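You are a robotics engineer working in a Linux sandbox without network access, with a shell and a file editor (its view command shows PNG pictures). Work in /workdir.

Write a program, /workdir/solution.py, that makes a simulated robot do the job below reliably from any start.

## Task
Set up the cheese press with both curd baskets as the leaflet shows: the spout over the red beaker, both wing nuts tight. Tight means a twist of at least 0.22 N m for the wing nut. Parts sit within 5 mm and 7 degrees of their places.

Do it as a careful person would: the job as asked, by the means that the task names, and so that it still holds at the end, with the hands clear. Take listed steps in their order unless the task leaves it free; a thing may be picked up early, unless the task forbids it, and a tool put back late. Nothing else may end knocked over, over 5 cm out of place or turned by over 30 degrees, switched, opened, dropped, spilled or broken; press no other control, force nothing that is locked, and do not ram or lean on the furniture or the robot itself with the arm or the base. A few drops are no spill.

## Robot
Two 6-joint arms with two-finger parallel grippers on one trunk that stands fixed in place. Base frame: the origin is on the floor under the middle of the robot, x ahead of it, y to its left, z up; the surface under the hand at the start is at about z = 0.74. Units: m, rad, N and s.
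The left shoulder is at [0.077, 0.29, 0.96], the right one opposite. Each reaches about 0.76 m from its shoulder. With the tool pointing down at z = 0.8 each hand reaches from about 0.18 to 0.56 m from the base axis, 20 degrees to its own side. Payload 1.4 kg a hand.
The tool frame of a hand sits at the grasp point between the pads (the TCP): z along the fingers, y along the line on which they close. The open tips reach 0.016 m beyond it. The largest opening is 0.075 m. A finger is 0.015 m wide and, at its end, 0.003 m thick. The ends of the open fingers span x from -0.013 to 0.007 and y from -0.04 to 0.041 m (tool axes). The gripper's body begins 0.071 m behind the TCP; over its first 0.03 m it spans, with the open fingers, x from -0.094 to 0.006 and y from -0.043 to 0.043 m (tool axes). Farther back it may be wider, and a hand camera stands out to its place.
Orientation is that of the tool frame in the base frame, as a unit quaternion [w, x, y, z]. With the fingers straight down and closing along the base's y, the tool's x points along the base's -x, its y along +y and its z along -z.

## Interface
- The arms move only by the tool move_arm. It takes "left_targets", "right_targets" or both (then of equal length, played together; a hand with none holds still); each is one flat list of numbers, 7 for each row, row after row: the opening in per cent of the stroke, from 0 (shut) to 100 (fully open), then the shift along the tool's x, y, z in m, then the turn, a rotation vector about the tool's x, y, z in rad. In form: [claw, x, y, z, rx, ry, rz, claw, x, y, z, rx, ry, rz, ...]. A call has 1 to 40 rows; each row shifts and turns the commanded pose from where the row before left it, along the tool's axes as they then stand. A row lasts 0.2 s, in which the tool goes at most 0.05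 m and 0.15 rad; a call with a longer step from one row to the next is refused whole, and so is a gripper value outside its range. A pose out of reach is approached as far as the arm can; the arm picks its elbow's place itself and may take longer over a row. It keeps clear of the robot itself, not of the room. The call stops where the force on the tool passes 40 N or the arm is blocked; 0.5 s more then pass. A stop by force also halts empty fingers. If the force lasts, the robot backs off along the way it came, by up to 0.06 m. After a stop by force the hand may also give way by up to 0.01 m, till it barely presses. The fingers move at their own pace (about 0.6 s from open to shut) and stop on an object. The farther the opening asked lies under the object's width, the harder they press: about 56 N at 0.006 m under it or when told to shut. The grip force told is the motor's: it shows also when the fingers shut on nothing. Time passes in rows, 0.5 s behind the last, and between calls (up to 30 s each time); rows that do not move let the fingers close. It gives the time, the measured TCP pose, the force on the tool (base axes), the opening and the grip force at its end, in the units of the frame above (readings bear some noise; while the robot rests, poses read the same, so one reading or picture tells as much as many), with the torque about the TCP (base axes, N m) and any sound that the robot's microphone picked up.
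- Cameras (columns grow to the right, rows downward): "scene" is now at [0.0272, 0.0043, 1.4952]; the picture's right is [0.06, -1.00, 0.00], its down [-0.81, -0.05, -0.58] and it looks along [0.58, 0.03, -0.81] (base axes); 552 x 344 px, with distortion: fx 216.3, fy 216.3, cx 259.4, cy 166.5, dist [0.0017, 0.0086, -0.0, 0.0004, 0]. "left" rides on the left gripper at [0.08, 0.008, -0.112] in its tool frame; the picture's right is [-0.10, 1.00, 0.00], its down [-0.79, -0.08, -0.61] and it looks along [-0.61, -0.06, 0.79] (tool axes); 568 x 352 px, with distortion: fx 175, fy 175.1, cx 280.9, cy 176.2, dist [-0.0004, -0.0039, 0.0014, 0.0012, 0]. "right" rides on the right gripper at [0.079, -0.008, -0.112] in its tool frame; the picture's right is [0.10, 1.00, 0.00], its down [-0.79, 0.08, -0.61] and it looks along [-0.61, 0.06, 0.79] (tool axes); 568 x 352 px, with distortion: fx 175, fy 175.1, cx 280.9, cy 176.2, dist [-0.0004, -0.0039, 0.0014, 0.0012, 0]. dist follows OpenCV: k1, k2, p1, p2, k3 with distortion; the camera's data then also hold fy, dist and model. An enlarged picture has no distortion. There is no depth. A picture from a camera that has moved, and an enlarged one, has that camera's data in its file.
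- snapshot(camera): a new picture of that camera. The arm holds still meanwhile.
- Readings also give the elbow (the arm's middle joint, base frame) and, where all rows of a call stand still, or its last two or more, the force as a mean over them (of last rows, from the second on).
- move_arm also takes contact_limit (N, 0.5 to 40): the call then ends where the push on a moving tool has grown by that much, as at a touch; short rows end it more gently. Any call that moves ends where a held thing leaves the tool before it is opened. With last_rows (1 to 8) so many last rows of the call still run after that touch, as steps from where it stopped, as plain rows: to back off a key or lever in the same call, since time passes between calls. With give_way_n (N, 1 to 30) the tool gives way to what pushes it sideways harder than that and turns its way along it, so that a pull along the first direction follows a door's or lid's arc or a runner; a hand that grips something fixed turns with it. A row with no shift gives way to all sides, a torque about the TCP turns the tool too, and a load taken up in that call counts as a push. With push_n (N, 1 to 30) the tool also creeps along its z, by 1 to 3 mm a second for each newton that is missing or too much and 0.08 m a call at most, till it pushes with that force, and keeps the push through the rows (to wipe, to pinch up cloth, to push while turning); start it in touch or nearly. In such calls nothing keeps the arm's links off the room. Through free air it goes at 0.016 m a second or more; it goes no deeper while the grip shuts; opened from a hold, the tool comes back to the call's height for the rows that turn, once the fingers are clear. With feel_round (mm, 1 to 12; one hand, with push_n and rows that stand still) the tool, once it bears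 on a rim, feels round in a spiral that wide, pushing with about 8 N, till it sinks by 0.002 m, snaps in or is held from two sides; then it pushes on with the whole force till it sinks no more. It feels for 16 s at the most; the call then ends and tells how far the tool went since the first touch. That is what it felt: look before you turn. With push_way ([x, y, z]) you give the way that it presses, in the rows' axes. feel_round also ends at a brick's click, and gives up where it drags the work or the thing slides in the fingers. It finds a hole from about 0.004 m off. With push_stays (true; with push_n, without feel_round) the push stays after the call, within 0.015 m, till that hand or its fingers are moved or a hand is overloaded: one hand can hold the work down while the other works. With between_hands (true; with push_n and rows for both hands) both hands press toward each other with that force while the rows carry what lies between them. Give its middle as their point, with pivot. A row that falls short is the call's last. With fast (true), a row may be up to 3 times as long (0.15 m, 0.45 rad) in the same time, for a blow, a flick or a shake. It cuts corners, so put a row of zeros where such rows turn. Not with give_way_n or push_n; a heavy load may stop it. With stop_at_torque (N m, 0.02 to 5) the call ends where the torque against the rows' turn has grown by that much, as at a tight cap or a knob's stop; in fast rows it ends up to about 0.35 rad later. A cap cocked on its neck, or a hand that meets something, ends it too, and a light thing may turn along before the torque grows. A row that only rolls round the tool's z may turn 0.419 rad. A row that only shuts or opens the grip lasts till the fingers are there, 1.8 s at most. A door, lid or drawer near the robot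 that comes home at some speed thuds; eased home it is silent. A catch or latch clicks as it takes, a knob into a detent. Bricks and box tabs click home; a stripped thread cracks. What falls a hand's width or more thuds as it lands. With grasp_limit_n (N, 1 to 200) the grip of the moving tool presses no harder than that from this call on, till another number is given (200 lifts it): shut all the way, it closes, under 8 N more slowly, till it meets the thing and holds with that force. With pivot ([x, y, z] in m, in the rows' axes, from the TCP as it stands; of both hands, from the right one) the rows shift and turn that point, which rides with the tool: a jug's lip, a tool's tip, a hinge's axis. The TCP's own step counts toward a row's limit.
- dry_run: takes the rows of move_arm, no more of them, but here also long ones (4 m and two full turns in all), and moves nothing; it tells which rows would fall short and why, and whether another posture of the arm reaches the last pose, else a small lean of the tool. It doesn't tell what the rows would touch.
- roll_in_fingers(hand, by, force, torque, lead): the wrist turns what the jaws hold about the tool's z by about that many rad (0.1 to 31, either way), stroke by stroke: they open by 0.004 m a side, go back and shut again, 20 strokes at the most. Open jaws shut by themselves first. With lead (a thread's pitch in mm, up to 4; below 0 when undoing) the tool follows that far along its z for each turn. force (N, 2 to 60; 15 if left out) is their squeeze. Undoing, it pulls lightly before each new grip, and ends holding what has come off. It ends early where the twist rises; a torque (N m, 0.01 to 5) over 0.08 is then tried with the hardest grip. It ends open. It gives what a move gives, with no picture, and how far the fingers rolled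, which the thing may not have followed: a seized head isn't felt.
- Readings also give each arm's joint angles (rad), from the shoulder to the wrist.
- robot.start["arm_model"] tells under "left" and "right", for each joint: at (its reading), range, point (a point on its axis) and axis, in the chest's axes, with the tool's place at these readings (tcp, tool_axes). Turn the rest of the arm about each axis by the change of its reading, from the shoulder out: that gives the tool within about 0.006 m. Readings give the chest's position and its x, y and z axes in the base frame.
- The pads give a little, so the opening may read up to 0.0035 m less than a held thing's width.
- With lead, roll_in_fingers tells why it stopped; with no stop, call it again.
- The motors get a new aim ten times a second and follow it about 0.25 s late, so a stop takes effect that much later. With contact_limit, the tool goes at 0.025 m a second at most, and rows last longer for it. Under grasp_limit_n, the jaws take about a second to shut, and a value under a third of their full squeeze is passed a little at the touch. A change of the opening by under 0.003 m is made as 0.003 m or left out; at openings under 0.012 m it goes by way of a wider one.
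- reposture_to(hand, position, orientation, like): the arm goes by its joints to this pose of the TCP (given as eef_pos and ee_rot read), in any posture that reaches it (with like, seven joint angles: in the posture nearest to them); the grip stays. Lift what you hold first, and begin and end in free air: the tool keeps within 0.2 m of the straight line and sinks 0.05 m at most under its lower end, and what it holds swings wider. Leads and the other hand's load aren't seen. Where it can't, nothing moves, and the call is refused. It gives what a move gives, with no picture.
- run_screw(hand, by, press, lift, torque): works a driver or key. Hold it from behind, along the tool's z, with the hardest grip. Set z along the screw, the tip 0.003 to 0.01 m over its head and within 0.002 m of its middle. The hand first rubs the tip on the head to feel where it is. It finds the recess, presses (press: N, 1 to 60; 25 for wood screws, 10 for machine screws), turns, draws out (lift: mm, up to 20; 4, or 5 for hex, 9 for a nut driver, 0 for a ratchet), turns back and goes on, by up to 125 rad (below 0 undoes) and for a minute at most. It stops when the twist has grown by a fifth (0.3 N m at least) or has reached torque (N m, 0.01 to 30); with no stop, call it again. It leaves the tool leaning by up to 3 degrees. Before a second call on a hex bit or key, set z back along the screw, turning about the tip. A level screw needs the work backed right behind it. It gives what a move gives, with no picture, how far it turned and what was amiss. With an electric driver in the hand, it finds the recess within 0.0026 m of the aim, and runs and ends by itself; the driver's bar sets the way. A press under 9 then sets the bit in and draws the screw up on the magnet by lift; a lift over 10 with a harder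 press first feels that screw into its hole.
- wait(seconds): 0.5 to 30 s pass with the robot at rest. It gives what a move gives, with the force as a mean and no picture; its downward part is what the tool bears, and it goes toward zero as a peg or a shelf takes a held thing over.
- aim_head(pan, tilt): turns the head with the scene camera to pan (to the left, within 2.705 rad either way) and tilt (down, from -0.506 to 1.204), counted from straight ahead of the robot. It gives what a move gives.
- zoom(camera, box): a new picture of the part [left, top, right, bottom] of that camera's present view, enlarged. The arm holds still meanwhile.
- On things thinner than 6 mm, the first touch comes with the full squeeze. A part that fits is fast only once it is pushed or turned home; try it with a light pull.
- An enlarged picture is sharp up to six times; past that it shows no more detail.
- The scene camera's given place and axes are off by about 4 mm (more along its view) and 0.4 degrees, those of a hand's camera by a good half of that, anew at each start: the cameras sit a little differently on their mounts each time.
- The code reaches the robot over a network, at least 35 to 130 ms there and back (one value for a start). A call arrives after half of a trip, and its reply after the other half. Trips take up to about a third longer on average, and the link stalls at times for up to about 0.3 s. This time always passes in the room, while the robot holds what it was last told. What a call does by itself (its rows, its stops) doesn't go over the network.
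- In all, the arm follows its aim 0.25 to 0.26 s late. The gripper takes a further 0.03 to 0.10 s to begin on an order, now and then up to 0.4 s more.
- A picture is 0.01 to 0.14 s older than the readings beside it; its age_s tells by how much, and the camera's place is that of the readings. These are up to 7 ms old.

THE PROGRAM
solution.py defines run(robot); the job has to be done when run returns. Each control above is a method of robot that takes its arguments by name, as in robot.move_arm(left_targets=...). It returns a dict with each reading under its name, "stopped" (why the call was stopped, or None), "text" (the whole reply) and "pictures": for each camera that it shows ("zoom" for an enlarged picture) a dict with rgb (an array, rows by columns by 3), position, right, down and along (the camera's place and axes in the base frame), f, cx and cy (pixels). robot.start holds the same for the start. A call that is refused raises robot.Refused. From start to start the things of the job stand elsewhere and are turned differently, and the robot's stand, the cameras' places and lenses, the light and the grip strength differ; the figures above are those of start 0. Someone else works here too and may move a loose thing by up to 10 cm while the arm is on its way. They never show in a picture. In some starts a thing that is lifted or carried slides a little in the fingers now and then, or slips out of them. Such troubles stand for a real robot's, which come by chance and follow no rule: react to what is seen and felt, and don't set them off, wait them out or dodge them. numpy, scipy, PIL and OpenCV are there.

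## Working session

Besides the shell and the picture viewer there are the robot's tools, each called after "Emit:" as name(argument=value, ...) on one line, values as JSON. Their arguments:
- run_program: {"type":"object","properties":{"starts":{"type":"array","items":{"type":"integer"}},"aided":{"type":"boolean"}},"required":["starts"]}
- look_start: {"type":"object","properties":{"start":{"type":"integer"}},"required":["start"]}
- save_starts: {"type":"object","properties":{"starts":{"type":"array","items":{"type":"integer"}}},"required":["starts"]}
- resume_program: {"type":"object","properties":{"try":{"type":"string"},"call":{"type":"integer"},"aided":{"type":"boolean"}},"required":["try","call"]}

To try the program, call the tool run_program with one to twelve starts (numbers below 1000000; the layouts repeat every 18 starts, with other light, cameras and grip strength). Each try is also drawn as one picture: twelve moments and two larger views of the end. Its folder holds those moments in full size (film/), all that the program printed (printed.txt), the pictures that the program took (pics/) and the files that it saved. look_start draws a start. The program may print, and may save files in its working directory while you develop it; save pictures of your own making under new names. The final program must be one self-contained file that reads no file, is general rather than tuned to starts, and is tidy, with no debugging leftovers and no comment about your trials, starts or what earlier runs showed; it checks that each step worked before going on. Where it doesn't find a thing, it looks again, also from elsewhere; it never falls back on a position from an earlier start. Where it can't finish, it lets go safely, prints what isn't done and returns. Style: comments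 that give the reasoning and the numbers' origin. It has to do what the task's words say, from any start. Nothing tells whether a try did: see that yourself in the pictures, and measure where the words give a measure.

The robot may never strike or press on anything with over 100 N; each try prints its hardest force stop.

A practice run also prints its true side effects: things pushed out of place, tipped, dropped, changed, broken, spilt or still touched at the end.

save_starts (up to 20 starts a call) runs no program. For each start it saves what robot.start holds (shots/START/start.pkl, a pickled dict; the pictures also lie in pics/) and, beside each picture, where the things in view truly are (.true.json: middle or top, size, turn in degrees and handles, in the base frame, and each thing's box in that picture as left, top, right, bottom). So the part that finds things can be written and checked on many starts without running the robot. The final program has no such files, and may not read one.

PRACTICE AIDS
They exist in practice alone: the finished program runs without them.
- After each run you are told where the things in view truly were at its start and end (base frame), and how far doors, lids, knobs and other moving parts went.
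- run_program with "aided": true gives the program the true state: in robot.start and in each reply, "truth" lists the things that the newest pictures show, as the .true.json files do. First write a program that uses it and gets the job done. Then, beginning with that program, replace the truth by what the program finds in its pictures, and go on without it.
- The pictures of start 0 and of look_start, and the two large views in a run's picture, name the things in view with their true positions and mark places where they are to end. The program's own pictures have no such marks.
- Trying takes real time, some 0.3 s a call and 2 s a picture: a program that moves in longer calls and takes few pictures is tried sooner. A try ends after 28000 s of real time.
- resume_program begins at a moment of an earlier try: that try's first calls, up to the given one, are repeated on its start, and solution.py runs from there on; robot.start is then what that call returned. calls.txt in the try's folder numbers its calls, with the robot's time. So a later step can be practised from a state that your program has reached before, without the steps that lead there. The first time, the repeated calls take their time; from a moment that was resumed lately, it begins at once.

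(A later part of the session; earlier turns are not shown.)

```bash
cd /workdir && cat src/s4_arm.py src/s5_vision.py
```

```text
# ---------------------------------------------------------------------------- arms
# Links and ranges are those of robot.start["arm_model"], counted alike for both arms, and with
# the third, fourth and fifth joint at zero when the forearm is level and the tool points down.

UPPER_ARM, FOREARM, FOREARM_KINK, WRIST_DROP, SHOULDER_OUT = 0.264, 0.245, 0.06, 0.074, 0.02
DOWN = spin(Y, np.pi)
WRIST_TO_TOOL = shift([-0.044, 0, -0.1663]) @ DOWN
LINKS = shift([[0, 0, 0], [SHOULDER_OUT, 0, 0], [0, 0, UPPER_ARM], [FOREARM, 0, FOREARM_KINK],
               [0, 0, -WRIST_DROP], [0, 0, 0]])
AXES = (Z, Y, Y, Y, X, Z)
# The elbow is straight at -1.33.  Beyond -0.9 it gains under 1 cm of reach, but the tool jumps.
LOWEST = np.array([-2.58, -1.535, -0.9, -3.106, -1.535, -2.059])
HIGHEST = np.array([2.58, 2.059, 1.483, -0.035, 1.535, 2.059])
LEVERS = np.array([0.45, 0.45, 0.35, 0.2, 0.17, 0.08])     # the hand's way per radian, roughly
STIFFNESS = np.array([90, 90, 90, 10, 10, 10])      # N m per radian, from pressing on the table
STROKE = 0.075


def link_poses(foot, joints):
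    """The six links' poses and the tool's, for one set of joint angles or many."""
    poses = [foot]
    for index, (link, axis) in enumerate(zip(LINKS, AXES)):
        poses.append(poses[-1] @ link @ spin(axis, joints[..., index]))
    return poses[1:] + [poses[-1] @ WRIST_TO_TOOL]


def joints_for(foot, tool):
    """The joint angles for tool poses; out of reach, the elbow comes out straight."""
    wrist = inverse(foot) @ tool @ inverse(WRIST_TO_TOOL)
    swing = np.arctan2(wrist[..., 1, 3], wrist[..., 0, 3])
    wrist = spin(Z, -swing) @ wrist
    pitch = np.arctan2(wrist[..., 0, 2], wrist[..., 2, 2])
    side = -np.arcsin(np.clip(wrist[..., 1, 2], -1, 1))
    roll = heading(spin(X, -side) @ spin(Y, -pitch) @ wrist)
    out = wrist[..., 0, 3] - SHOULDER_OUT + WRIST_DROP * np.sin(pitch)
    up = wrist[..., 2, 3] + WRIST_DROP * np.cos(pitch)
    span, forearm = np.hypot(out, up), np.hypot(FOREARM, FOREARM_KINK)
    cosine = (UPPER_ARM ** 2 + span ** 2 - forearm ** 2) / (2 * UPPER_ARM * span)
    shoulder = np.arctan2(out, up) - np.arccos(np.clip(cosine, -1, 1))
    slope = np.arctan2(FOREARM_KINK, FOREARM) - np.arctan2(
        up - UPPER_ARM * np.cos(shoulder), out - UPPER_ARM * np.sin(shoulder))
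    return np.stack([swing, shoulder, slope - shoulder, pitch - slope, side, roll], -1)


def leeway(joints):
    """How far the joints are from the ends of their ranges; negative beyond them."""
    return np.minimum(joints - LOWEST, HIGHEST - joints).min(-1)


def travel_cost(start, end):
    return length((end - start) * LEVERS)


def sag_pattern(joints):
    """How gravity's bending of the joints varies with the posture, for five unknown amounts."""
    slope = joints[..., 1] + joints[..., 2]
    pitch = slope + joints[..., 3]
    pattern = np.zeros(joints.shape + (5,))
    pattern[..., 1, 0] = np.sin(joints[..., 1])
    pattern[..., 1, 1] = pattern[..., 2, 2] = np.cos(slope)
    pattern[..., 3, 3] = np.sin(pitch)
    pattern[..., 4, 4] = np.sin(joints[..., 4]) * np.cos(pitch)
    return pattern


def finger_balls():
    """Balls (x, y, z, radius) that fill the finger on the +y side when the hand is shut.

    In pictures the finger is a wedge: one edge straight at x = 7 mm, the other slanting.
    """
    balls = []
    for z in (14.5, 9, 3, -5, -14, -25, -37, -50, -62):
        radius = np.interp(z, [-55, -14, 16], [24, 6.5, 3]) / 2
        back = np.interp(z, [-56, -45, -30, -5, 16], [-94, -66, -47, -24, -8]) + radius
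        count = int((7 - radius - back) / (5 + radius)) + 2
        balls += [(x, radius, z, radius) for x in np.linspace(back, 7 - radius, count)]
    return np.array(balls) * MM


FINGER = finger_balls()
# The gripper's body, its motor, the camera's stalk and the camera, in the tool's axes.
PALM = np.array([(x, y, -80, 17) for x in (-80, -56, -32, -8) for y in (-30, 0, 30)]
                + [(-44, 0, z, 33) for z in (-110, -140)]
                + [(x, 0, -128, 9) for x in (0, 20, 40, 60)] + [(89, y, -124, 17) for y in (-7, 7)]) * MM
# Wrist, forearm and upper arm, by the number of the link that they ride on.  The shoulder can
# hide things but not hit them, so its balls are apart.
LIMBS = [(3, np.array([(0, 0, -74, 40), (65, 0, -70, 42), (40, 0, -20, 38)]) * MM),
         (2, np.array([(x, 0, 55, 45) for x in (40, 90, 140, 195, 245)]) * MM),
         (1, np.array([(0, 0, z, 50) for z in (198, 264)]) * MM)]
SHOULDER = [(1, np.array([(0, 0, z, 55) for z in (0, 66, 132)]) * MM)]
# The fingertips' corners in the tool's axes, and the middle of the pads just behind them.
TIP_CORNERS = np.array([(7, 0, 16), (-8, 0, 16)]) * MM
PAD = np.array([0, 0, 9]) * MM
PLAY = np.array([1.5, 1.5, 1.5, 2.5, 2.5, 2.5]) * 1e-3   # backlash and flex, per joint
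MOST_LEAD = sigmas(6, 6, 1, 1)      # friction holds the tool this far off at most


def hand_balls(width):
    finger = FINGER + [0, width / 2, 0, 0]
    return np.concatenate([finger, finger * [1, -1, 1, 1], PALM])


class Arm:
    """One arm: what its readings mean, and how to move it.

    The true joint angles are the readings plus an offset, sag and play; the foot is off too.
    All poses that go in and out are true ones.
    """

    def __init__(self, robot, belief, side):
        self.robot, self.belief, self.side = robot, belief, side
        self.sign = 1 if side == 'left' else -1
        self.foot = shift([0.06, 0.3 * self.sign, 0.96])
        self.errors = np.zeros(20)
        self.offset, self.sag, self.foot_error, self.play = np.split(self.errors, [6, 11, 14])
        self.slots = belief.enrol(self, np.r_[[1 * DEG] * 3, [3.5 * DEG] * 3, [0.004] * 5,
                                              [12 * MM] * 3, PLAY])
        self.joints = None
        self.read(robot.start)
        self.command = self.reading     # the pose last commanded, in the readings' terms
        self.lead = np.zeros(6)         # a step added to the tool's aim, to make up for friction
        self.opening = self.width
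        self.held = None                # the part in the fingers
        self.way = None                 # how the last part was to be taken, till the hand is clear

    @contextmanager
    def as_if_at(self, joints):
        here, self.joints = self.joints, joints
        yield
        self.joints = here

    def read(self, reply):
        w, x, y, z = reply[self.side + '_ee_rot']
        reading = shift(reply[self.side + '_eef_pos'])
        reading[:3, :3] = Rotation.from_quat([x, y, z, w]).as_matrix()
        self.width = reply[self.side + '_width']
        self.squeeze = reply[self.side + '_grasp_force']
        self.wrench = np.r_[reply[self.side + '_force'], reply[self.side + '_moment']]
        self.stand_at(reading)

    def stand_at(self, reading):
        """Takes a new reading.  What is known of the play is lost over about a radian's travel."""
        joints = joints_for(self.foot, reading)
        if self.joints is not None:
            keep = np.exp(-length(joints - self.joints))
            self.play *= keep
            self.belief.fade(slice(self.slots.stop - 6, self.slots.stop), keep,
                             np.diag(PLAY ** 2 * (1 - keep ** 2)))
        self.reading, self.joints = reading, joints

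    def bend(self, joints):
        return self.offset + self.play + sag_pattern(joints) @ self.sag

    def links(self, joints):
        return link_poses(shift(self.foot_error) @ self.foot, joints + self.bend(joints))

    def solve(self, tool):
        """The joint readings at which the tool truly has these poses."""
        joints = joints_for(shift(self.foot_error) @ self.foot, tool)
        return joints - self.bend(joints - self.offset)

    def pose(self):
        return self.links(self.joints)[-1]

    def jacobian(self):
        screws = np.stack([adjoint(link)[:, 3 + axis]
                           for link, axis in zip(self.links(self.joints), AXES)], 1)
        jacobian = np.zeros((6, len(self.belief.cov)))
        jacobian[:, self.slots] = np.hstack([screws, screws @ sag_pattern(self.joints),
                                             np.eye(6, 3), screws])
        return jacobian

    def correct(self, step):
        self.errors += step

    def balls(self, joints, width, limbs=LIMBS):
        """Centres and radii of the balls that fill the hand and the arm."""
        links = self.links(joints)
        groups = [(links[-1], hand_balls(width))] + [(links[i], balls) for i, balls in limbs]
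        return (np.concatenate([carry(pose, balls[:, :3]) for pose, balls in groups], -2),
                np.concatenate([balls[:, 3] for _, balls in groups]))

    def own_room(self, joints, width):
        """The hand's clearance from the plate and the upper arm, as the robot reckons it.

        The robot goes by its readings here, and stops short of a pose that has none.
        """
        links, balls = link_poses(self.foot, joints), hand_balls(width)
        centres = carry(links[-1], balls[:, :3])
        plate = CHASSIS.distance(centres.reshape(-1, 3) - [0, 0, TABLE]).reshape(-1, len(balls))
        local = carry(inverse(links[1]), centres)
        upper_arm = length(local - local.clip(0, [0, 0, UPPER_ARM])) - 0.05
        return (np.minimum(plate, upper_arm) - balls[:, 3]).min(1)

    def droop(self, joints):
        """How far the soft joints yield to the weight of what the hand holds."""
        if not self.held:
            return 0
        *links, tool = self.links(joints)
        load = carry(tool @ self.held.local, self.held.model.middle)
        levers = [np.cross(link[..., :3, axis], load - link[..., :3, 3])[..., 2]
                  for link, axis in zip(links, AXES)]
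        return -9.81 * self.held.model.mass * np.stack(levers, -1) / STIFFNESS

    def send(self, joints, **options):
        """Plays these joint readings as rows.  To be stopped or to fall short is a trouble."""
        joints = np.asarray(joints)
        poses = link_poses(self.foot, joints - self.droop(joints))[-1] @ nudge(self.lead)
        for first in range(0, len(poses), 40):
            part = poses[first:first + 40]
            steps = gap(np.concatenate([[self.command], part[:-1]]), part)
            rows = np.insert(steps, 0, 100 * np.clip(self.opening / STROKE, 0, 1), 1)
            reply = self.robot.move_arm(**{self.side + '_targets': rows.ravel().tolist()},
                                        **options)
            self.command = part[-1]
            self.read(reply)
            stop = reply['stopped'] or 'out of reach' in reply['text'] and 'short of its aim'
            if stop:    # the robot then counts on from where the tool is
                self.command = self.reading
                self.lead[:] = 0
                kind = Slip if 'left the tool' in stop else Trouble
                raise kind(f'the {self.side} arm was {stop}')

    def aim(self):
        """The joint readings that were last asked for."""
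        joints = joints_for(self.foot, self.command @ inverse(nudge(self.lead)))
        return joints + self.droop(joints + self.droop(joints))

    def follow(self, path, stride):
        """Moves through joint readings, with at most stride (one value a leg) to a row."""
        path = np.concatenate([[self.aim()], path])
        tools = link_poses(self.foot, path)[-1]
        legs = gap(tools[:-1], tools[1:])
        rows = np.maximum(length(legs[:, :3]) / stride, length(legs[:, 3:]) / np.minimum(
            0.12, 10 * np.asarray(stride)))
        clock = np.r_[0, np.cumsum(rows + 1e-9)]
        ticks = np.linspace(0, clock[-1], int(clock[-1]) + 2)[1:]
        self.send(np.stack([np.interp(ticks, clock, angles) for angles in path.T], 1))

    def sweep(self, tools, stride):
        """Moves the tool through these poses."""
        path = self.solve(tools)
        if np.any(path < LOWEST - [0, 0, 0.25, 0, 0, 0] - 0.02) or np.any(path > HIGHEST + 0.02):
            raise Trouble(f'the {self.side} arm cannot reach that far')
        self.follow(path, stride)

    def glide(self, tool, stride=8 * MM):
        """Moves the tool in a straight line."""
        start = self.links(self.aim())[-1]
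        step = gap(start, tool)
        count = int(length(step[:3]) / 0.01 + length(step[3:]) / 0.05) + 1
        self.sweep(start @ nudge(np.outer(np.arange(1, count + 1) / count, step)), stride)

    def miss(self, tool, point):
        """From where the point (tool axes) is to where it would be with the tool at this pose."""
        return carry(tool, point) - carry(self.pose(), point)

    def steer(self, tool, point, onward=0.0, free=False):
        """One step of aiming past friction: takes up most of the miss.

        Except in free air the height is left alone, so that the aim does not wind up against
        what bears the tool.
        """
        level = rise(0 if free else self.miss(tool, point)[2]) @ self.pose()
        self.lead += 0.7 * gap(level, tool)
        self.lead = self.lead.clip(-MOST_LEAD, MOST_LEAD)
        self.send([self.solve(rise(onward) @ tool)])

    def settle(self, tool, point=PAD, within=0.5 * MM, tries=6):
        """Moves to the pose and steers till the point is over its place, at about its height."""
        self.glide(tool)
        for _ in range(tries):
            miss, turn = self.miss(tool, point), length(gap(self.pose(), tool)[3:])
            off_height = abs(miss[2]) > within + 1.5 * MM
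            if length(miss[:2]) < within and turn < 15 * within and not off_height:
                break
            self.steer(tool, point, free=off_height)

    def lower(self, tool, point=PAD, stride=3 * MM, push=4 * MM, guided=False):
        """Sinks to the pose unless something bears the tool first; returns the height left.

        The tool is steered on the way, unless the work itself guides it.  It is borne when it
        stalls although the aim has gone on by push (0.75 N a millimetre) beyond the 3 mm that
        friction lets it trail.  From rest, friction may hold it for 8 mm more.
        """
        aim = carry(self.links(self.aim())[-1], point)[2] - carry(tool, point)[2]
        above = -self.miss(tool, point)[2]
        stalled = 0 if guided else -8 * MM
        while above > 0.5 * MM and (stalled < push or above - aim < 3 * MM + push):
            step = np.clip(above, 1.5 * MM, stride)
            if guided:
                self.send([self.solve(rise(aim - step) @ tool)])
            else:
                self.steer(rise(aim) @ tool, point, -step)
            aim, before, above = aim - step, above, -self.miss(tool, point)[2]
            stalled = stalled + step if before - above < 0.4 * step else 0
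        return above

    def grip(self, opening, **options):
        """Opens or shuts the fingers where they are, and waits for them."""
        self.opening = opening
        self.send([self.aim()] * 2, **options)


# ---------------------------------------------------------------------------- vision

DIRECTIONS = 8      # edge directions that the rough search tells apart


def camera_pose(data):
    pose = shift(data['position'])
    axes = np.array([data['right'], data['down'], data['along']], float).T
    pose[:3, :3] = Rotation.from_matrix(axes).as_matrix()
    return pose


class Camera(Frame):
    """The scene camera, or the one on an arm.  The mounts' doubts are those of the task."""

    def __init__(self, robot, belief, data, arm=None):
        self.robot, self.arm = robot, arm
        self.name = arm.side if arm else 'scene'
        self.f, self.centre = data['f'], np.array([data['cx'], data['cy']])
        self.size = np.array(data['rgb'].shape[1::-1])
        if arm:
            self.mount = (shift([0.0795, 0.00777 * arm.sign, -0.112])
                          @ spin(Z, (90 + 5.58 * arm.sign) * DEG) @ spin(X, -37.73 * DEG))
            # The pictures' places and the tool's readings differ by a constant millimetre.
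            self.bias = shift((arm.reading @ self.mount - camera_pose(data))[:3, 3])
            super().__init__(belief, arm, self.mount, sigmas(2, 3, 0.25, 0.25))
        else:
            super().__init__(belief, None, camera_pose(data), sigmas(4, 6, 0.4, 0.4))

    def pixels(self, points):
        """Where points of the base frame lie in the plain view; those behind it lie far off."""
        local = carry(inverse(self.pose()), points)
        return self.f * local[..., :2] / local[..., 2:].clip(0.01) + self.centre

    def enlarge(self, low, high):
        """A picture of the view's part between these pixels, as large as is still of use."""
        least = 1 / 4 if self.arm else 1 / 6
        low, high = np.clip([low, high], 0, self.size)
        half = self.size * np.clip(((high - low) / self.size).max(), least, 1) / 2
        middle = np.clip((low + high) / 2, half, self.size - half)
        corners = [int(round(value)) for value in (*(middle - half), *(middle + half))]
        for _ in range(3):
            data = self.robot.zoom(camera=self.name, box=corners)['pictures']['zoom']
            if not self.arm:
                break
            before = self.pose()
            self.arm.stand_at(self.bias @ camera_pose(data) @ inverse(self.mount))
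            # A picture is older than the place that it tells, so the arm has to be at rest.
            if length(gap(before, self.pose())[:3]) < 0.6 * MM:
                break
            self.arm.read(self.robot.wait(seconds=0.5))
        return Picture(self, data['rgb'], data['f'], (data['cx'], data['cy']))

    def panorama(self, zoom):
        """The whole view as one picture, put together from zoom by zoom enlarged ones."""
        f, centre, step = zoom * self.f, zoom * self.centre, self.size / zoom
        rgb = np.zeros((*zoom * self.size[::-1], 3), np.uint8)
        for corner in np.array(list(np.ndindex(zoom, zoom))) * step:
            tile = self.enlarge(corner - 2, corner + step + 2)
            scale = f / tile.f
            cv2.warpAffine(tile.rgb, np.column_stack([np.eye(2) * scale, centre - tile.centre * scale]),
                           rgb.shape[1::-1], rgb, borderMode=cv2.BORDER_TRANSPARENT)
        return Picture(self, rgb, f, centre)


class Picture:
    """An undistorted picture, with the edge measures that fitting needs."""

    def __init__(self, camera, rgb, f, centre):
        self.camera, self.rgb, self.f, self.centre = camera, rgb, f, np.array(centre)
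        self.size = np.array(rgb.shape[1::-1])
        self.smooth = cv2.GaussianBlur(rgb.astype(np.float32), (0, 0), 0.8)
        self.slopes = [cv2.Sobel(self.smooth, -1, *order, scale=1 / 8)
                       for order in ((1, 0), (0, 1))]
        # An edge counts half where its slope is three times the picture's usual one.
        self.knee = max(3, 3 * np.median(length(self.slopes[0][::4, ::4])))
        self.pyramid = []

    def project(self, points):
        """Pixels of points that are given in the camera's axes."""
        return self.f * points[..., :2] / points[..., 2:].clip(0.01) + self.centre

    def inside(self, pixels, border=4):
        return np.all((pixels > border) & (pixels < self.size - 1 - border), -1)

    def strength(self, slope):
        return slope ** 2 / (slope ** 2 + self.knee ** 2)

    def edge_map(self, level):
        """For each direction: the strongest edge across it within 2 ** level pixels or so."""
        if not self.pyramid:
            dx, dy = self.slopes
            xx, xy, yy = (np.einsum('...i,...i->...', a, b) for a, b in ((dx, dx), (dx, dy),
                                                                          (dy, dy)))
            power = self.strength(np.sqrt(xx + yy))
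            normal = np.arctan2(2 * xy, xx - yy) / 2
            self.pyramid.append(np.stack([
                power * np.cos(normal - np.float32(k * np.pi / DIRECTIONS)) ** 6
                for k in range(DIRECTIONS)], -1))
        while len(self.pyramid) <= level:
            self.pyramid.append(cv2.dilate(self.pyramid[-1], np.ones((3, 3)))[::2, ::2].copy())
        return cv2.GaussianBlur(self.pyramid[level], (3, 3), 0)

    def nearest_edges(self, pixels, normals, reach):
        """How far along each normal the best edge lies, and how strong it is."""
        steps = np.arange(-reach - 1, reach + 1.1, 0.5)
        profile = 0
        for aside in (-1.5, 0, 1.5):
            grid = ((pixels + aside * normals[:, ::-1] * [1, -1])[:, None]
                    + steps[:, None] * normals[:, None]).astype(np.float32)
            profile = profile + cv2.remap(self.smooth, grid, None, cv2.INTER_LINEAR,
                                          borderMode=cv2.BORDER_REPLICATE) / 3
        slope = length(profile[:, 2:] - profile[:, :-2])
        before, here, after, steps = slope[:, :-2], slope[:, 1:-1], slope[:, 2:], steps[2:-2]
        peaks = (here >= before) & (here > after)
        merit = peaks * np.sqrt(here.clip(0, 8 * self.knee)) * np.exp(-(steps / reach) ** 2)
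        best = np.arange(len(pixels)), merit.argmax(1)
        curve = np.minimum(before[best] - 2 * here[best] + after[best], -1e-6)
        offset = steps[best[1]] + (0.25 * (before[best] - after[best]) / curve).clip(-0.5, 0.5)
        return offset, self.strength(here[best]) * peaks[best]


class Fit:
    """Fits a model's visible edge points to a picture, near an expected pose."""

    def __init__(self, picture, expected, doubt, outline, rough):
        self.picture, self.expected = picture, expected
        self.doubt = doubt + np.eye(6) * 1e-12
        self.prior = np.linalg.inv(self.doubt)
        self.points, self.tangents, self.edges = outline
        self.distance = np.median(carry(expected, self.points)[:, 2])
        # The edges' places are good to under a pixel, the model only to its roughness.
        self.blur = np.hypot(0.6, rough * picture.f / self.distance)
        trials = [self.refine(pose) for pose in self.rough_poses()]
        _, self.score, self.pose = max(trials, key=lambda trial: trial[0])

    def linearise(self, pose):
        """The points' pixels, the edges' normals, and the pixels' change for a small step."""
        local = carry(pose, self.points)
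        pixels = self.picture.project(local)
        slope = np.concatenate([np.broadcast_to(np.eye(2), (len(local), 2, 2)),
                                -local[:, :2, None] / local[:, 2:, None]], 2)
        slope = (slope * (self.picture.f / local[:, 2:, None])) @ pose[:3, :3]
        along = (slope @ self.tangents[..., None])[..., 0]
        normals = along[:, ::-1] * [-1, 1] / (length(along)[:, None] + 1e-9)
        return pixels, normals, np.concatenate([slope, np.cross(self.points[:, None], slope)], 2)

    def rough_poses(self):
        """Draws poses from the doubt and narrows them down on ever finer edge maps."""
        pixels, normals, moves = (part[::len(self.points) // 120 + 1]
                                  for part in self.linearise(self.expected))
        across = np.einsum('ni,nij->nj', normals, moves)
        stiffness = across.T @ across / len(across)
        direction = np.round(np.arctan2(normals[:, 1], normals[:, 0]) * DIRECTIONS / np.pi)
        spread = np.sqrt(np.trace(stiffness @ self.doubt))
        steps = np.zeros((1, 6))
        scatter = 2 * self.doubt
        for level in range(int(np.clip(np.log2(spread / 3 + 1e-9), 0, 4)), -1, -1):
            fresh = RANDOM.normal(size=(1500, 6)) @ np.linalg.cholesky(scatter).T
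            steps = np.concatenate([steps, steps[np.arange(1500) % len(steps)] + fresh])
            strengths = self.picture.edge_map(level)
            at = np.rint((pixels + np.einsum('nij,kj->kni', moves, steps, optimize=True))
                         / 2 ** level).astype(int).clip(0, np.array(strengths.shape[1::-1]) - 1)
            merit = strengths[at[..., 1], at[..., 0], direction.astype(int) % DIRECTIONS].mean(1)
            ranked = steps[np.argsort(self.penalty(steps) - merit)[:300]]
            kept = []
            while len(ranked) and len(kept) < (12 if level else 5):
                kept.append(ranked[0])
                apart = ranked - ranked[0]
                ranked = ranked[((apart @ stiffness) * apart).sum(1) > (1.5 * 2 ** level) ** 2]
            steps = np.array(kept)
            scatter = np.linalg.inv(self.prior / 2 + stiffness / (0.8 * 2 ** level) ** 2)
        return self.expected @ nudge(np.concatenate([steps, np.zeros((1, 6))]))

    def penalty(self, steps):
        """A pose five standard deviations off has to match a twentieth of its edges better."""
        return 0.002 * ((steps @ self.prior) * steps).sum(-1)

    def residuals(self, pose, reach):
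        pixels, normals, moves = self.linearise(pose)
        offset, strength = self.picture.nearest_edges(pixels, normals, reach)
        return np.einsum('ni,nij->nj', normals, moves), offset, strength

    def refine(self, pose):
        for reach in (5, 4, 3, 3):
            jacobian, offset, strength = self.residuals(pose, reach)
            so_far, step = gap(self.expected, pose), np.zeros(6)
            for _ in range(4):
                miss = (offset - jacobian @ step) / (self.blur * reach / 3)
                weighted = jacobian.T * (strength / (1 + miss ** 2) ** 1.5)
                step = np.linalg.solve(weighted @ jacobian + self.prior,
                                       weighted @ offset - self.prior @ so_far)
            pose = pose @ nudge(step)
        score = np.mean(strength * np.exp(-0.5 * ((offset - jacobian @ step) / self.blur) ** 2))
        return score - self.penalty(gap(self.expected, pose)), score, pose

    def evidence(self):
        """Information and pull at the fitted pose.

        Each edge as a whole may lie off by the blur, and no fit is trusted below 0.1 mm and
        0.1 degrees; without that, hundreds of points would claim far too much.
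        """
        jacobian, offset, strength = self.residuals(self.pose, 3)
        weight = strength / (1 + (offset / self.blur) ** 2) ** 1.5 / 0.6 ** 2
        both = np.column_stack([jacobian, offset])
        member = self.edges == np.unique(self.edges)[:, None]
        sums = member @ (both * weight[:, None])
        normal = (both.T * weight) @ both - sums.T / (member @ weight + 2 / self.blur ** 2) @ sums
        floor = np.diag(sigmas(0.1, 0.1, 0.1, 0.1) ** 2)
        capped = np.linalg.solve(np.eye(6) + normal[:6, :6] @ floor, normal[:6])
        return capped[:, :6], capped[:, 6]
```

```bash
cd /workdir && cat src/s6_world.py src/s7_grasps.py src/s8_swing.py
```

```text
# ---------------------------------------------------------------------------- world

FAR = 0.05      # clearances are told apart only up to here
FOUND = 0.4     # a true fit finds 0.55 to 0.95 of a part's edges, a chance one under 0.3


class World:
    """The belief with its members: looking at things, and keeping clear of them."""

    def __init__(self, robot):
        self.robot = robot
        self.belief = Belief()
        self.arms = [Arm(robot, self.belief, side) for side in ('left', 'right')]
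        for arm in self.arms:
            arm.camera = Camera(robot, self.belief, robot.start['pictures'][arm.side], arm)
        # With the head set so, the whole table is in view; it stays, so its errors stay too.
        robot.aim_head(pan=0.1, tilt=0.9)
        self.scene = Camera(robot, self.belief, robot.snapshot(camera='scene')['pictures']['scene'])
        self.things, self.troubles = [], 0
        self.table = self.add(CHASSIS, rise(TABLE))
        self.missing = [Thing(self.belief, model, np.eye(4))
                        for model, kind in KINDS.items() for _ in range(kind.count)]

    def add(self, model, pose):
        self.things.append(Thing(self.belief, model, pose))
        return self.things[-1]

    def lose(self, thing):
        self.things.remove(thing)
        self.missing.append(thing)

    def regain(self, thing):
        self.missing.remove(thing)
        self.things.append(thing)

    def all(self, model):
        return [thing for thing in self.things if thing.model is model]

    def other(self, arm):
        return self.arms[arm is self.arms[0]]

    def hidden(self, points, eye, ignore=(), arms=None):
        """Which points are hidden from the eye, by things or by the arms."""
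        hidden = np.zeros(len(points), bool)
        rays = points - eye
        reach = length(rays)
        rays /= reach[:, None]

        def crossed(centres, radii):
            along = (rays @ (centres - eye).T).clip(0, reach[:, None])
            return length(eye + along[..., None] * rays[:, None] - centres) < radii

        for arm in self.arms if arms is None else arms:
            centres, radii = arm.balls(arm.joints, arm.width, LIMBS + SHOULDER)
            others = length(centres - eye) > 0.04   # not the camera's own case and stalk
            hidden |= crossed(centres[others], radii[others] + 2.5 * MM).any(1)
        for thing in self.things:
            pose, model = thing.pose(), thing.model
            if thing not in ignore and crossed(carry(pose, model.middle)[None], model.radius).any():
                back = inverse(pose)
                hidden |= model.hides(carry(back, points), carry(back, eye))
        return hidden

    def outline(self, camera, thing, picture=None):
        """The thing's edge points in the camera's view or in a picture, and their share of all."""
        pose, eye = thing.pose(), camera.pose()[:3, 3]
        outline = thing.model.outline(carry(inverse(pose), eye), (picture or camera).f)
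        points = carry(pose, outline[0])
        if picture:
            seen = picture.inside(picture.project(carry(inverse(camera.pose()), points)))
        else:
            pixels = camera.pixels(points)
            seen = np.all((pixels > 0) & (pixels < camera.size), 1)
        seen[seen] = ~self.hidden(points[seen], eye, [thing])
        return [part[seen][::seen.sum() // 500 + 1] for part in outline], seen.mean()

    def look(self, camera, things, around=None):
        """Takes one picture of the things, or of the points given, and learns from it.

        Returns each thing's score (the share of its edges found), or None if it is out of view.
        """
        if around is None:
            around = np.concatenate([carry(thing.pose(), self.outline(camera, thing)[0][0])
                                     for thing in things])
        if len(around) < 2:
            return [None] * len(things)
        picture = self.picture(camera, things[0], around)
        return [self.recognise(picture, thing) for thing in things]

    def picture(self, camera, thing, around):
        """An enlarged picture of these points, with a margin for the doubt about the thing."""
        pixels = camera.pixels(around)
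        doubt = self.belief.doubt(camera, thing)
        margin = 3 + 2 * camera.f * np.sqrt(np.trace(doubt[:3, :3])) / length(
            around.mean(0) - camera.pose()[:3, 3])
        return camera.enlarge(pixels.min(0) - margin, pixels.max(0) + margin)

    def fit(self, picture, thing, jolt=0):
        outline, share = self.outline(picture.camera, thing, picture)
        if len(outline[0]) < 18:
            return None
        fit = Fit(picture, self.belief.relative(picture.camera, thing)[0],
                  self.belief.doubt(picture.camera, thing) + jolt, outline, thing.model.rough)
        fit.share = share
        return fit

    def recognise(self, picture, thing):
        """Fits the thing and learns from it.  A clearly better fit farther off means a jolt."""
        fit = self.fit(picture, thing)
        if not fit:
            return None
        # A close view of a rod alone cannot tell a jolt of the press from a flaw in its width.
        if fit.score < 2 * FOUND and (thing.model is not PRESS or fit.share > 0.15):
            jolt = (thing.doubts(4, 4, 7, 7) if thing.parent in self.arms
                    else thing.doubts(1, 1, 1, 1) if thing.parent not in (None, self.table)
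                    else thing.rests(4, 5))
            jolted = self.fit(picture, thing, jolt)
            if jolted.score > max(fit.score, FOUND) + 0.12:
                thing.loosen(jolt)
                fit = jolted
        if fit.score > FOUND:
            self.belief.fuse(picture.camera, thing, fit.pose, *fit.evidence())
        return fit.score

    def suppose(self, camera, thing, poses, others=()):
        """Looks for the thing in several poses on its parent; returns the best one's score."""
        around = np.concatenate([carry(thing.pose() @ inverse(thing.local) @ pose, thing.model.hull)
                                 for pose in poses])
        picture, scores = self.picture(camera, thing, around), []
        for thing.local in poses:
            fit = self.fit(picture, thing)
            scores.append(fit.score if fit else 0)
        thing.local = poses[np.argmax(scores)]
        return [self.recognise(picture, part) or 0 for part in (thing, *others)][0]

    def sees(self, camera, thing):
        return (self.look(camera, [thing])[0] or 0) > FOUND

    def confirms(self, arm, thing):
        """False if the hand's camera, or else the scene camera, views its place and misses it."""
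        scores = (self.look(camera, [thing])[0] for camera in (arm.camera, self.scene))
        return next((score > FOUND for score in scores if score is not None), True)

    def clearance(self, centres, radii, things):
        """For each row of balls: the least distance to these things, up to FAR."""
        least = np.full(centres.shape[:-1], FAR) + radii
        for thing in things:
            pose, model = thing.pose(), thing.model
            near = length(centres - carry(pose, model.middle)) < model.radius + least
            if near.any():
                distance = model.distance(carry(inverse(pose), centres[near]))
                least[near] = np.minimum(least[near], distance)
        return (least - radii).min(-1)

    def room(self, arm, joints, width):
        """Clearance of the arm and of what it holds, in each of these postures."""
        centres, radii = arm.balls(joints, width)
        if arm.held:
            load = arm.held.model.hull
            centres = np.concatenate([centres, carry(arm.links(joints)[-1] @ arm.held.local,
                                                     load)], 1)
            radii = np.r_[radii, np.full(len(load), 2 * MM)]
        room = self.clearance(centres, radii, [t for t in self.things if t is not arm.held])
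        # A missing part may stand anywhere; the baskets are the tallest.
        floor = TABLE + (BASKET.height if self.missing else 0)
        room = np.min([room, (centres[..., 2] - radii).min(1) - floor,
                       arm.own_room(joints, width)], 0)
        other = self.other(arm)
        for centre, radius in zip(*(part[2 * len(FINGER) - 1::2]
                                    for part in other.balls(other.joints, other.width, LIMBS + SHOULDER))):
            if length(centres[:, 0] - centre).min() < 0.45:
                room = np.minimum(room, (length(centres - centre) - radii).min(1) - radius - 0.02)
        return room

    def route(self, arm, goal):
        """Postures from here to the goal and the room at each, by a tree from either end."""
        width = arm.width if arm.held else max(arm.width, arm.opening)
        ends = np.array([arm.aim(), goal])
        end_room = self.room(arm, ends, width)
        lean = tilt(arm.links(ends)[-1] @ arm.held.local).max() if arm.held else None

        def passable(joints):
            # Near the ends there cannot be more room than at them.
            eased = end_room - 2 * MM + 0.12 * travel_cost(joints[:, None], ends)
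            good = self.room(arm, joints, width) > np.minimum(wanted * MM, eased.min(1))
            if arm.held:
                good &= tilt(arm.links(joints)[-1] @ arm.held.local) < lean + 15 * DEG
            return good

        def between(a, b):
            return np.linspace(a, b, int(travel_cost(a, b) / 0.012) + 2)[1:]

        def joined(a, b):
            return passable(between(a, b)[::4]).all() and passable(between(a, b)).all()

        trees = [[ends[0]]], [[ends[1]]]    # each entry is a chain of postures from that end
        for wanted in (25, 25, 18, 12, 12, 8, 8):
            fresh = self.waypoints(arm, ends)
            fresh = fresh[passable(fresh)][:40]
            for node in [goal, *fresh[travel_cost(fresh[:, None], ends).sum(1).argsort()]]:
                chains = []
                for tree in trees:
                    nearest = sorted(tree[1:], key=lambda chain: travel_cost(chain[-1], node))
                    chain = next((c for c in tree[:1] + nearest[:3] if joined(c[-1], node)), None)
                    if chain:
                        tree.append(chain + [node])
                        chains.append(chain)
                if len(chains) == 2:
                    stops = chains[0] + [node] + chains[1][::-1]
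                    path = np.concatenate([between(a, b) for a, b in zip(stops, stops[1:])])
                    return path, self.room(arm, path, width)
        raise Trouble(f'the {arm.side} arm finds no free way')

    def waypoints(self, arm, ends, count=400):
        """Random postures above and between the ends, which keep a load level."""
        tools = arm.links(ends)[-1][RANDOM.integers(2, size=count)]
        places = arm.links(ends[0] + RANDOM.beta(0.4, 0.4, (count, 1)) * (ends[1] - ends[0]))[-1]
        scatter = RANDOM.uniform(0, 1, count) ** 1.5
        tools = spin(Z, RANDOM.normal(0, 1.2 * scatter)) @ tools
        if not arm.held:
            tools = tools @ spin(Y, RANDOM.normal(0, 0.6 * scatter))
        tools[:, :3, 3] = places[:, :3, 3] + RANDOM.normal(0, 0.1, (count, 3)) * scatter[:, None]
        tools[:, 2, 3] += RANDOM.uniform(0, 0.25, count)
        # From a tight place the way out is mostly straight up, or straight back.
        steps, at = RANDOM.uniform(0.01, 0.05) * np.arange(1, 5)[:, None], arm.links(ends)[-1]
        joints = arm.solve(np.concatenate([*rise(steps) @ at, *at @ rise(-steps), tools]))
        return joints[leeway(joints) > 0.02]

    def travel(self, arm, goal):
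        """Takes the arm to a tool pose or to joint readings, slower where there is less room."""
        goal = arm.solve(goal) if np.ndim(goal) == 2 else np.asarray(goal, float)
        arm.lead[:] = 0
        path, room = self.route(arm, goal)
        # The arm cuts corners by about a third of a row, as it follows 0.25 s late.
        arm.follow(path, np.clip(0.8 * room, 8 * MM, 30 * MM if arm.held else 40 * MM))



# ---------------------------------------------------------------------------- grasps
# A tool that points straight down reaches only 0.37 m at the rods' height, so every pinch comes
# in many leans about its closing line, which stays level.

LEANS = np.r_[-50:30:10, 30:61:5] * DEG
HOVER = 0.04    # the hand comes and goes by this much straight up


def aloft(tool, height):
    """The tool raised; right at the shoulder plate it also comes forward, clear of its edge."""
    forward = max(height - 0.02, 0) / 2 * (tool[..., 0, 3] < 0.195)
    return rise(height) @ shift(np.multiply.outer(forward, [1, 0, 0])) @ tool


class Pinch:
    """A family of grasps on one kind of part, as tool poses in the part's axes.

    tools has one row for each turn that leaves the part looking the same, so a part taken by
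    one entry of a column may be set down by any other.  widths (mm) bound the opening that
    tells of a good hold.  A scraping pinch first sets the fingertips on the table.
    """

    def __init__(self, model, tools, symmetry, widths, opening, force=200, burden=0, scrapes=False):
        self.widths, self.opening = np.multiply(widths, MM), opening * MM
        self.force, self.burden, self.scrapes = force, burden, scrapes
        balls = hand_balls(self.opening)
        tools = tools.reshape(-1, 4, 4)
        free = [(model.distance(carry(tool, balls[:, :3])) - balls[:, 3]).min() > 1 * MM
                for tool in tools]
        self.turns = spin(Z, np.arange(symmetry) * 2 * np.pi / symmetry)[:, None]
        self.tools = self.turns @ tools[free]

    def fits(self, width):
        return self.widths[0] < width < self.widths[1]


def pinches_at(places, floor, headings=(0,)):
    """Tool poses over the places (mm), with the fingers' lowest corner at the floor's height."""
    leaning = spin(Y, -LEANS) @ DOWN @ shift(-PAD)
    leaning = rise(floor * MM - carry(leaning, TIP_CORNERS)[..., 2].min(1)) @ leaning
    places = shift([(x * MM, y * MM, 0) for x, y in places])
    return places[:, None, None] @ spin(Z, np.multiply(headings, DEG))[:, None] @ leaning


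def rim_pinch(model, radius, floor, symmetry=36, **options):
    tools = pinches_at([(0, radius)], floor, (0, 180))
    if symmetry == 1:
        tools = spin(Z, np.arange(0, 360, 10) * DEG)[:, None, None, None] @ tools
    return Pinch(model, tools, symmetry, (0.3, 8), 18, **options)


def all_round(height, line, overlap=5.5):
    """Tool poses all round a closing line at this height (mm) on the nut's axis.

    The fingertips reach by overlap (mm) beyond that line.  A nut that lies is pinched near
    whichever corner of the fingertips is then the lower one.
    """
    tools = rise(height * MM) @ line @ spin(Y, np.arange(0, 360, 5) * DEG)[:, None]
    lower = tools[..., 1, 0] * np.sign(tools[..., 1, 2])    # the sine of the lean
    return tools @ shift(np.multiply.outer(np.interp(lower, [-0.3, 0, 0.3], [2, 0, -4]),
                                           [MM, 0, 0]) - [0, 0, (16 - overlap) * MM])


ACROSS_WINGS, ALONG_THREAD = spin(Z, np.pi / 2), spin(X, np.array([[[90]], [[-90]]]) * DEG)
PINCHES = {
    BEAKER: [Pinch(BEAKER, pinches_at([(0, 0)], 16), 36, (39, 47), 60, force=15),
             rim_pinch(BEAKER, 21, 22, force=15, burden=0.5)],
    TRAY: [rim_pinch(TRAY, 53.7, 7, symmetry=1)],
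    PLATE: [rim_pinch(PLATE, 53.7, 14)],
    BASKET: [rim_pinch(BASKET, 46, 36)],
    FOLLOWER: [Pinch(FOLLOWER, pinches_at([(0, 0)], 15), 36, (37, 46), 58)],
    BAR: [Pinch(BAR, pinches_at([(-x, 0), (x, 0)], 4), 2, (30, 37), 52, burden=(x / 45) ** 2)
          for x in (5, 20, 40, 60)],
    WASHER: [Pinch(WASHER, pinches_at([(0, 0)], -4), 36, (18, 26), 36, force=25),
             Pinch(WASHER, pinches_at([(0, 0)], 1.5), 36, (18, 26), 36, force=25, burden=3,
                   scrapes=True)],
    NUT: [Pinch(NUT, all_round(15.5, ACROSS_WINGS), 2, (38, 47), 58, force=35),
          Pinch(NUT, all_round(10, ALONG_THREAD), 2, (8, 24), 42, force=35, burden=1),
          Pinch(NUT, all_round(14, ACROSS_WINGS, 3), 2, (38, 47), 58, force=35, burden=4)]}


def hand_room(world, arm, joints, opening, ignore, caution):
    """The hand's clearance from all but one thing; negative where it would touch the table."""
    centres, radii = arm.balls(joints, opening)
    # The fingertips are placed to a millimetre; parts farther from them need more room.
    radii = radii + caution * np.r_[(0.016 - hand_balls(0)[:, 2]) / 20, [0.01] * 10].clip(0, 0.01)
    room = np.full(len(joints), -1.0)
    above = (centres[..., 2] - radii).min(1) > TABLE
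    room[above] = world.clearance(centres[above], radii,
                                  [thing for thing in world.things if thing is not ignore])
    room[room > 0] = np.minimum(room[room > 0], arm.own_room(joints[room > 0], opening))
    return room


def hand_costs(world, arm, tools, opening, ignore, hover, caution=1):
    """How awkward each tool pose is, by reach, room, lean and view; infinite if it will not do."""
    shape, tools = tools.shape[:-2], tools.reshape(-1, 4, 4)
    costs = np.full(len(tools), np.inf)
    joints = arm.solve(np.stack([tools, aloft(tools, hover)]))
    slack = leeway(joints).min(0)
    fit = np.flatnonzero(slack > 0.04 * caution)
    room = np.minimum(*(hand_room(world, arm, level[fit], opening, ignore, caution)
                        for level in joints))
    lean = np.arccos(-tools[fit, 2, 2].clip(-1, 1))
    eyes = carry(aloft(tools[fit], hover / 2), arm.camera.local[:3, 3])
    blind = CHASSIS.hides(tools[fit, :3, 3] - [0, 0, TABLE], eyes - [0, 0, TABLE])
    costs[fit] = np.where(room > 1 * MM, 0.06 / slack[fit] + 3 * MM / room.clip(1 * MM)
                          + lean ** 2 + (tools[fit, 2, 0] > 0.1) * 0.3 + 3 * blind, np.inf)
    return costs.reshape(shape)


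def best_tools(world, arm, thing, pose, tools, opening, hover=HOVER, caution=1, tips=(0,),
               spins=(0,)):
    """With the part at this pose: the cost of the best entry in each column, and that entry.

    The part may also be tipped about the closing line by any of the tips, and turned about its
    own axis by any of the spins (degrees).
    """
    tips = np.multiply(tips, DEG)[:, None, None]
    tipping = nudge(tips[..., None] * tools[..., :3, 1] @ np.eye(3, 6, 3))
    tools = spin(Z, np.multiply(spins, DEG))[:, None, None, None] @ tipping @ tools
    costs = hand_costs(world, arm, pose @ tools, opening, thing, hover, caution) + 10 * tips ** 2
    costs = costs.reshape(-1, costs.shape[-1])
    best = costs.argmin(0), np.arange(costs.shape[1])
    return costs[best], tools.reshape(*costs.shape, 4, 4)[best]


class Station:
    """A pose of a part, with the best grasp of each column there, for both arms."""

    def __init__(self, world, thing, pose, **freedom):
        self.costs, self.tools = {}, {}
        for key in product(world.arms, PINCHES[thing.model]):
            arm, pinch = key
            costs, self.tools[key] = best_tools(world, arm, thing, pose, pinch.tools, pinch.opening,
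                                                **freedom)
            # After a trouble, chance has a say, so that the same grasp is not tried forever.
            whim = world.troubles * (RANDOM.random() + RANDOM.random(len(costs)) / 2) / 2
            self.costs[key] = costs + pinch.burden / 2 + whim

    def least(self):
        return min(costs.min() for costs in self.costs.values())


class Carry:
    """The cheapest grasp that takes a part from one station to another."""

    def __init__(self, start, end):
        totals = {key: start.costs[key] + end.costs[key] for key in start.costs}
        key = self.arm, self.pinch = min(totals, key=lambda key: totals[key].min())
        column = totals[key].argmin()
        self.cost, self.tool = totals[key][column], start.tools[key][column]


HAND_OVER = 4   # the cost of one more grasp, on the scale of hand_costs


def next_station(start, end, spots, direct=True):
    """The cost of the cheapest way from start to end by any of the spots, and its next station."""
    stations = [start, *spots, end]
    costs = np.array([np.concatenate(list(station.costs.values())) for station in stations])
    legs = np.array([(row + costs).min(1) for row in costs]) + HAND_OVER
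    if not direct:
        legs[-1, 0] = np.inf
    total, before = dijkstra(legs, indices=len(stations) - 1, return_predecessors=True)
    return total[0], stations[max(before[0], 0)]




# ---------------------------------------------------------------------------- wing nuts
# The hand straddles the nut with its closing line level, shuts, and swings clockwise about the rod.
# It holds the nut by the wings' tips, or by the hub with the wings between the fingers.  At any
# other angle the shutting fingers would wedge the nut round, and with a tight nut the whole press.

PITCH = 1.25 * MM   # of an M8 thread
STRADDLE = 58 * MM
NOTCH = 5 * DEG     # a swing is planned in such steps
# The twist (N m) beyond that of free running at which the nut is tight.  It is about twice what
# the task asks, as the motors tell it only roughly; the press turns on the table at about 1.
TIGHT = 0.42


class Swing:
    """The widest swing of one hand about a nut.

    Far from the shoulder the wrist's ranges allow it only if the lean changes on the way.
    """

    def __init__(self, world, arm, nut):
        self.arm, self.nut = arm, nut
        bearing = np.arctan2(*(nut.pose() - arm.foot)[1::-1, 3])
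        headings, leans = bearing - np.arange(-30, 31) * NOTCH, np.arange(17) * NOTCH
        tools = self.poses(headings[:, None], leans)
        costs = hand_costs(world, arm, tools, STRADDLE, nut, 0)
        costs[arm.solve(tools)[..., 2] < -0.72] = np.inf    # a swing overshoots at the elbow
        changes = np.abs(np.subtract.outer(leans, leans)) / NOTCH
        tolls = np.where(changes < 2.5, 0.05 * changes ** 2, np.inf)
        best, paths = (0, []), [(0, [])] * len(leans)
        for row, gains in enumerate(1 - costs / 10):
            offers = np.array([worth for worth, _ in paths]) - tolls
            paths = [(offer.max() + gain, paths[offer.argmax()][1] + [(row, column)])
                     if gain > -np.inf else (0, [])
                     for column, (offer, gain) in enumerate(zip(offers, gains))]
            best = max(best, *paths)
        rows, columns = np.array(best[1] or [(0, 0)]).T
        # Half a turn brings the wings round to where they were, so more is of no use.
        count = min(len(rows), 35)
        window = np.convolve(costs[rows, columns], np.ones(count), 'valid')
        kept = slice(window.argmin(), window.argmin() + count)
        self.start, self.leans = headings[rows[kept][0]], leans[columns[kept]]
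        self.span, self.cost = (count - 1) * NOTCH, window.min() / count
        self.swung = self.span / 2

    def poses(self, headings, leans):
        """Tool poses with the fingers' lowest corner 3 mm over the washer, centred on the hub."""
        beyond = np.interp(leans, np.array([0, 30, 45, 65, 90]) * DEG, [-7.5, -3, 1, 8, 12])
        above = np.interp(leans, np.array([60, 90]) * DEG, [3, 7])
        return (shift(self.nut.pose()[:3, 3]) @ spin(Z, headings)
                @ shift(np.stack([beyond, 0 * beyond, above], -1) * MM)
                @ spin(Y, -leans) @ DOWN @ shift(-TIP_CORNERS[0]))

    def tool(self, swung):
        """The tool's pose (or poses) after it has swung so far."""
        return self.poses(self.start - swung,
                          np.interp(swung, np.arange(len(self.leans)) * NOTCH, self.leans))

    def move(self, end):
        swung = np.linspace(self.swung, end, int(abs(end - self.swung) / NOTCH) + 2)[1:]
        self.swung = end
        self.arm.sweep(self.tool(swung), 12 * MM)

    def bite(self):
        """Swings back as far as a hold can be had, and shuts.  Returns the wings' play there.

        The tips hold with the wings -6 to 5 degrees ahead of the closing line.  The hub holds
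        from 75 to 102 degrees; under load the wings then fall back to 66, against the fingers.
        """
        ahead = (self.start + np.pi / 2 - heading(self.nut.pose()) + 6 * DEG) % np.pi - 6 * DEG
        by_tips = ahead < 75 * DEG
        self.move(max(0, ahead - (5 if by_tips else 102) * DEG))
        self.arm.settle(self.tool(self.swung), within=1 * MM)
        with suppress(Slip):
            self.arm.grip(0, grasp_limit_n=200)
        return 0 if by_tips else ahead - self.swung - 66 * DEG

    def stroke(self, step, twists):
        """Turns the nut on, feeling after each step.  Returns how far, and whether it is tight.

        twists gathers the readings, most of which are those of free running.  At its stop the
        nut and the wrist together yield a degree for 0.08 N m.
        """
        arm, play = self.arm, self.bite()
        first, width, twist, strained = self.swung, arm.width, 0, 0
        with suppress(Slip):
            # The limit on strained steps is for a press that turns before the twist is reached.
            while self.swung < self.span and twist < TIGHT and strained < play + 16 * DEG:
                size = step if twist < TIGHT / 3 else 2 * DEG
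                self.move(min(self.span, self.swung + size))
                twist = arm.wrench[5] - np.median(twists)
                twists.append(arm.wrench[5])
                strained = strained + size if twist > TIGHT / 2 else 0
        tight = abs(arm.width - width) < 3 * MM and (
            twist > TIGHT or twist > 0.7 * TIGHT and strained > play + 16 * DEG)
        turned = self.swung - first
        with suppress(Slip):
            arm.grip(STRADDLE)
        self.nut.local = self.nut.local @ rise(-PITCH * turned / (2 * np.pi))
        self.move(self.span / 2)
        return turned, tight
```

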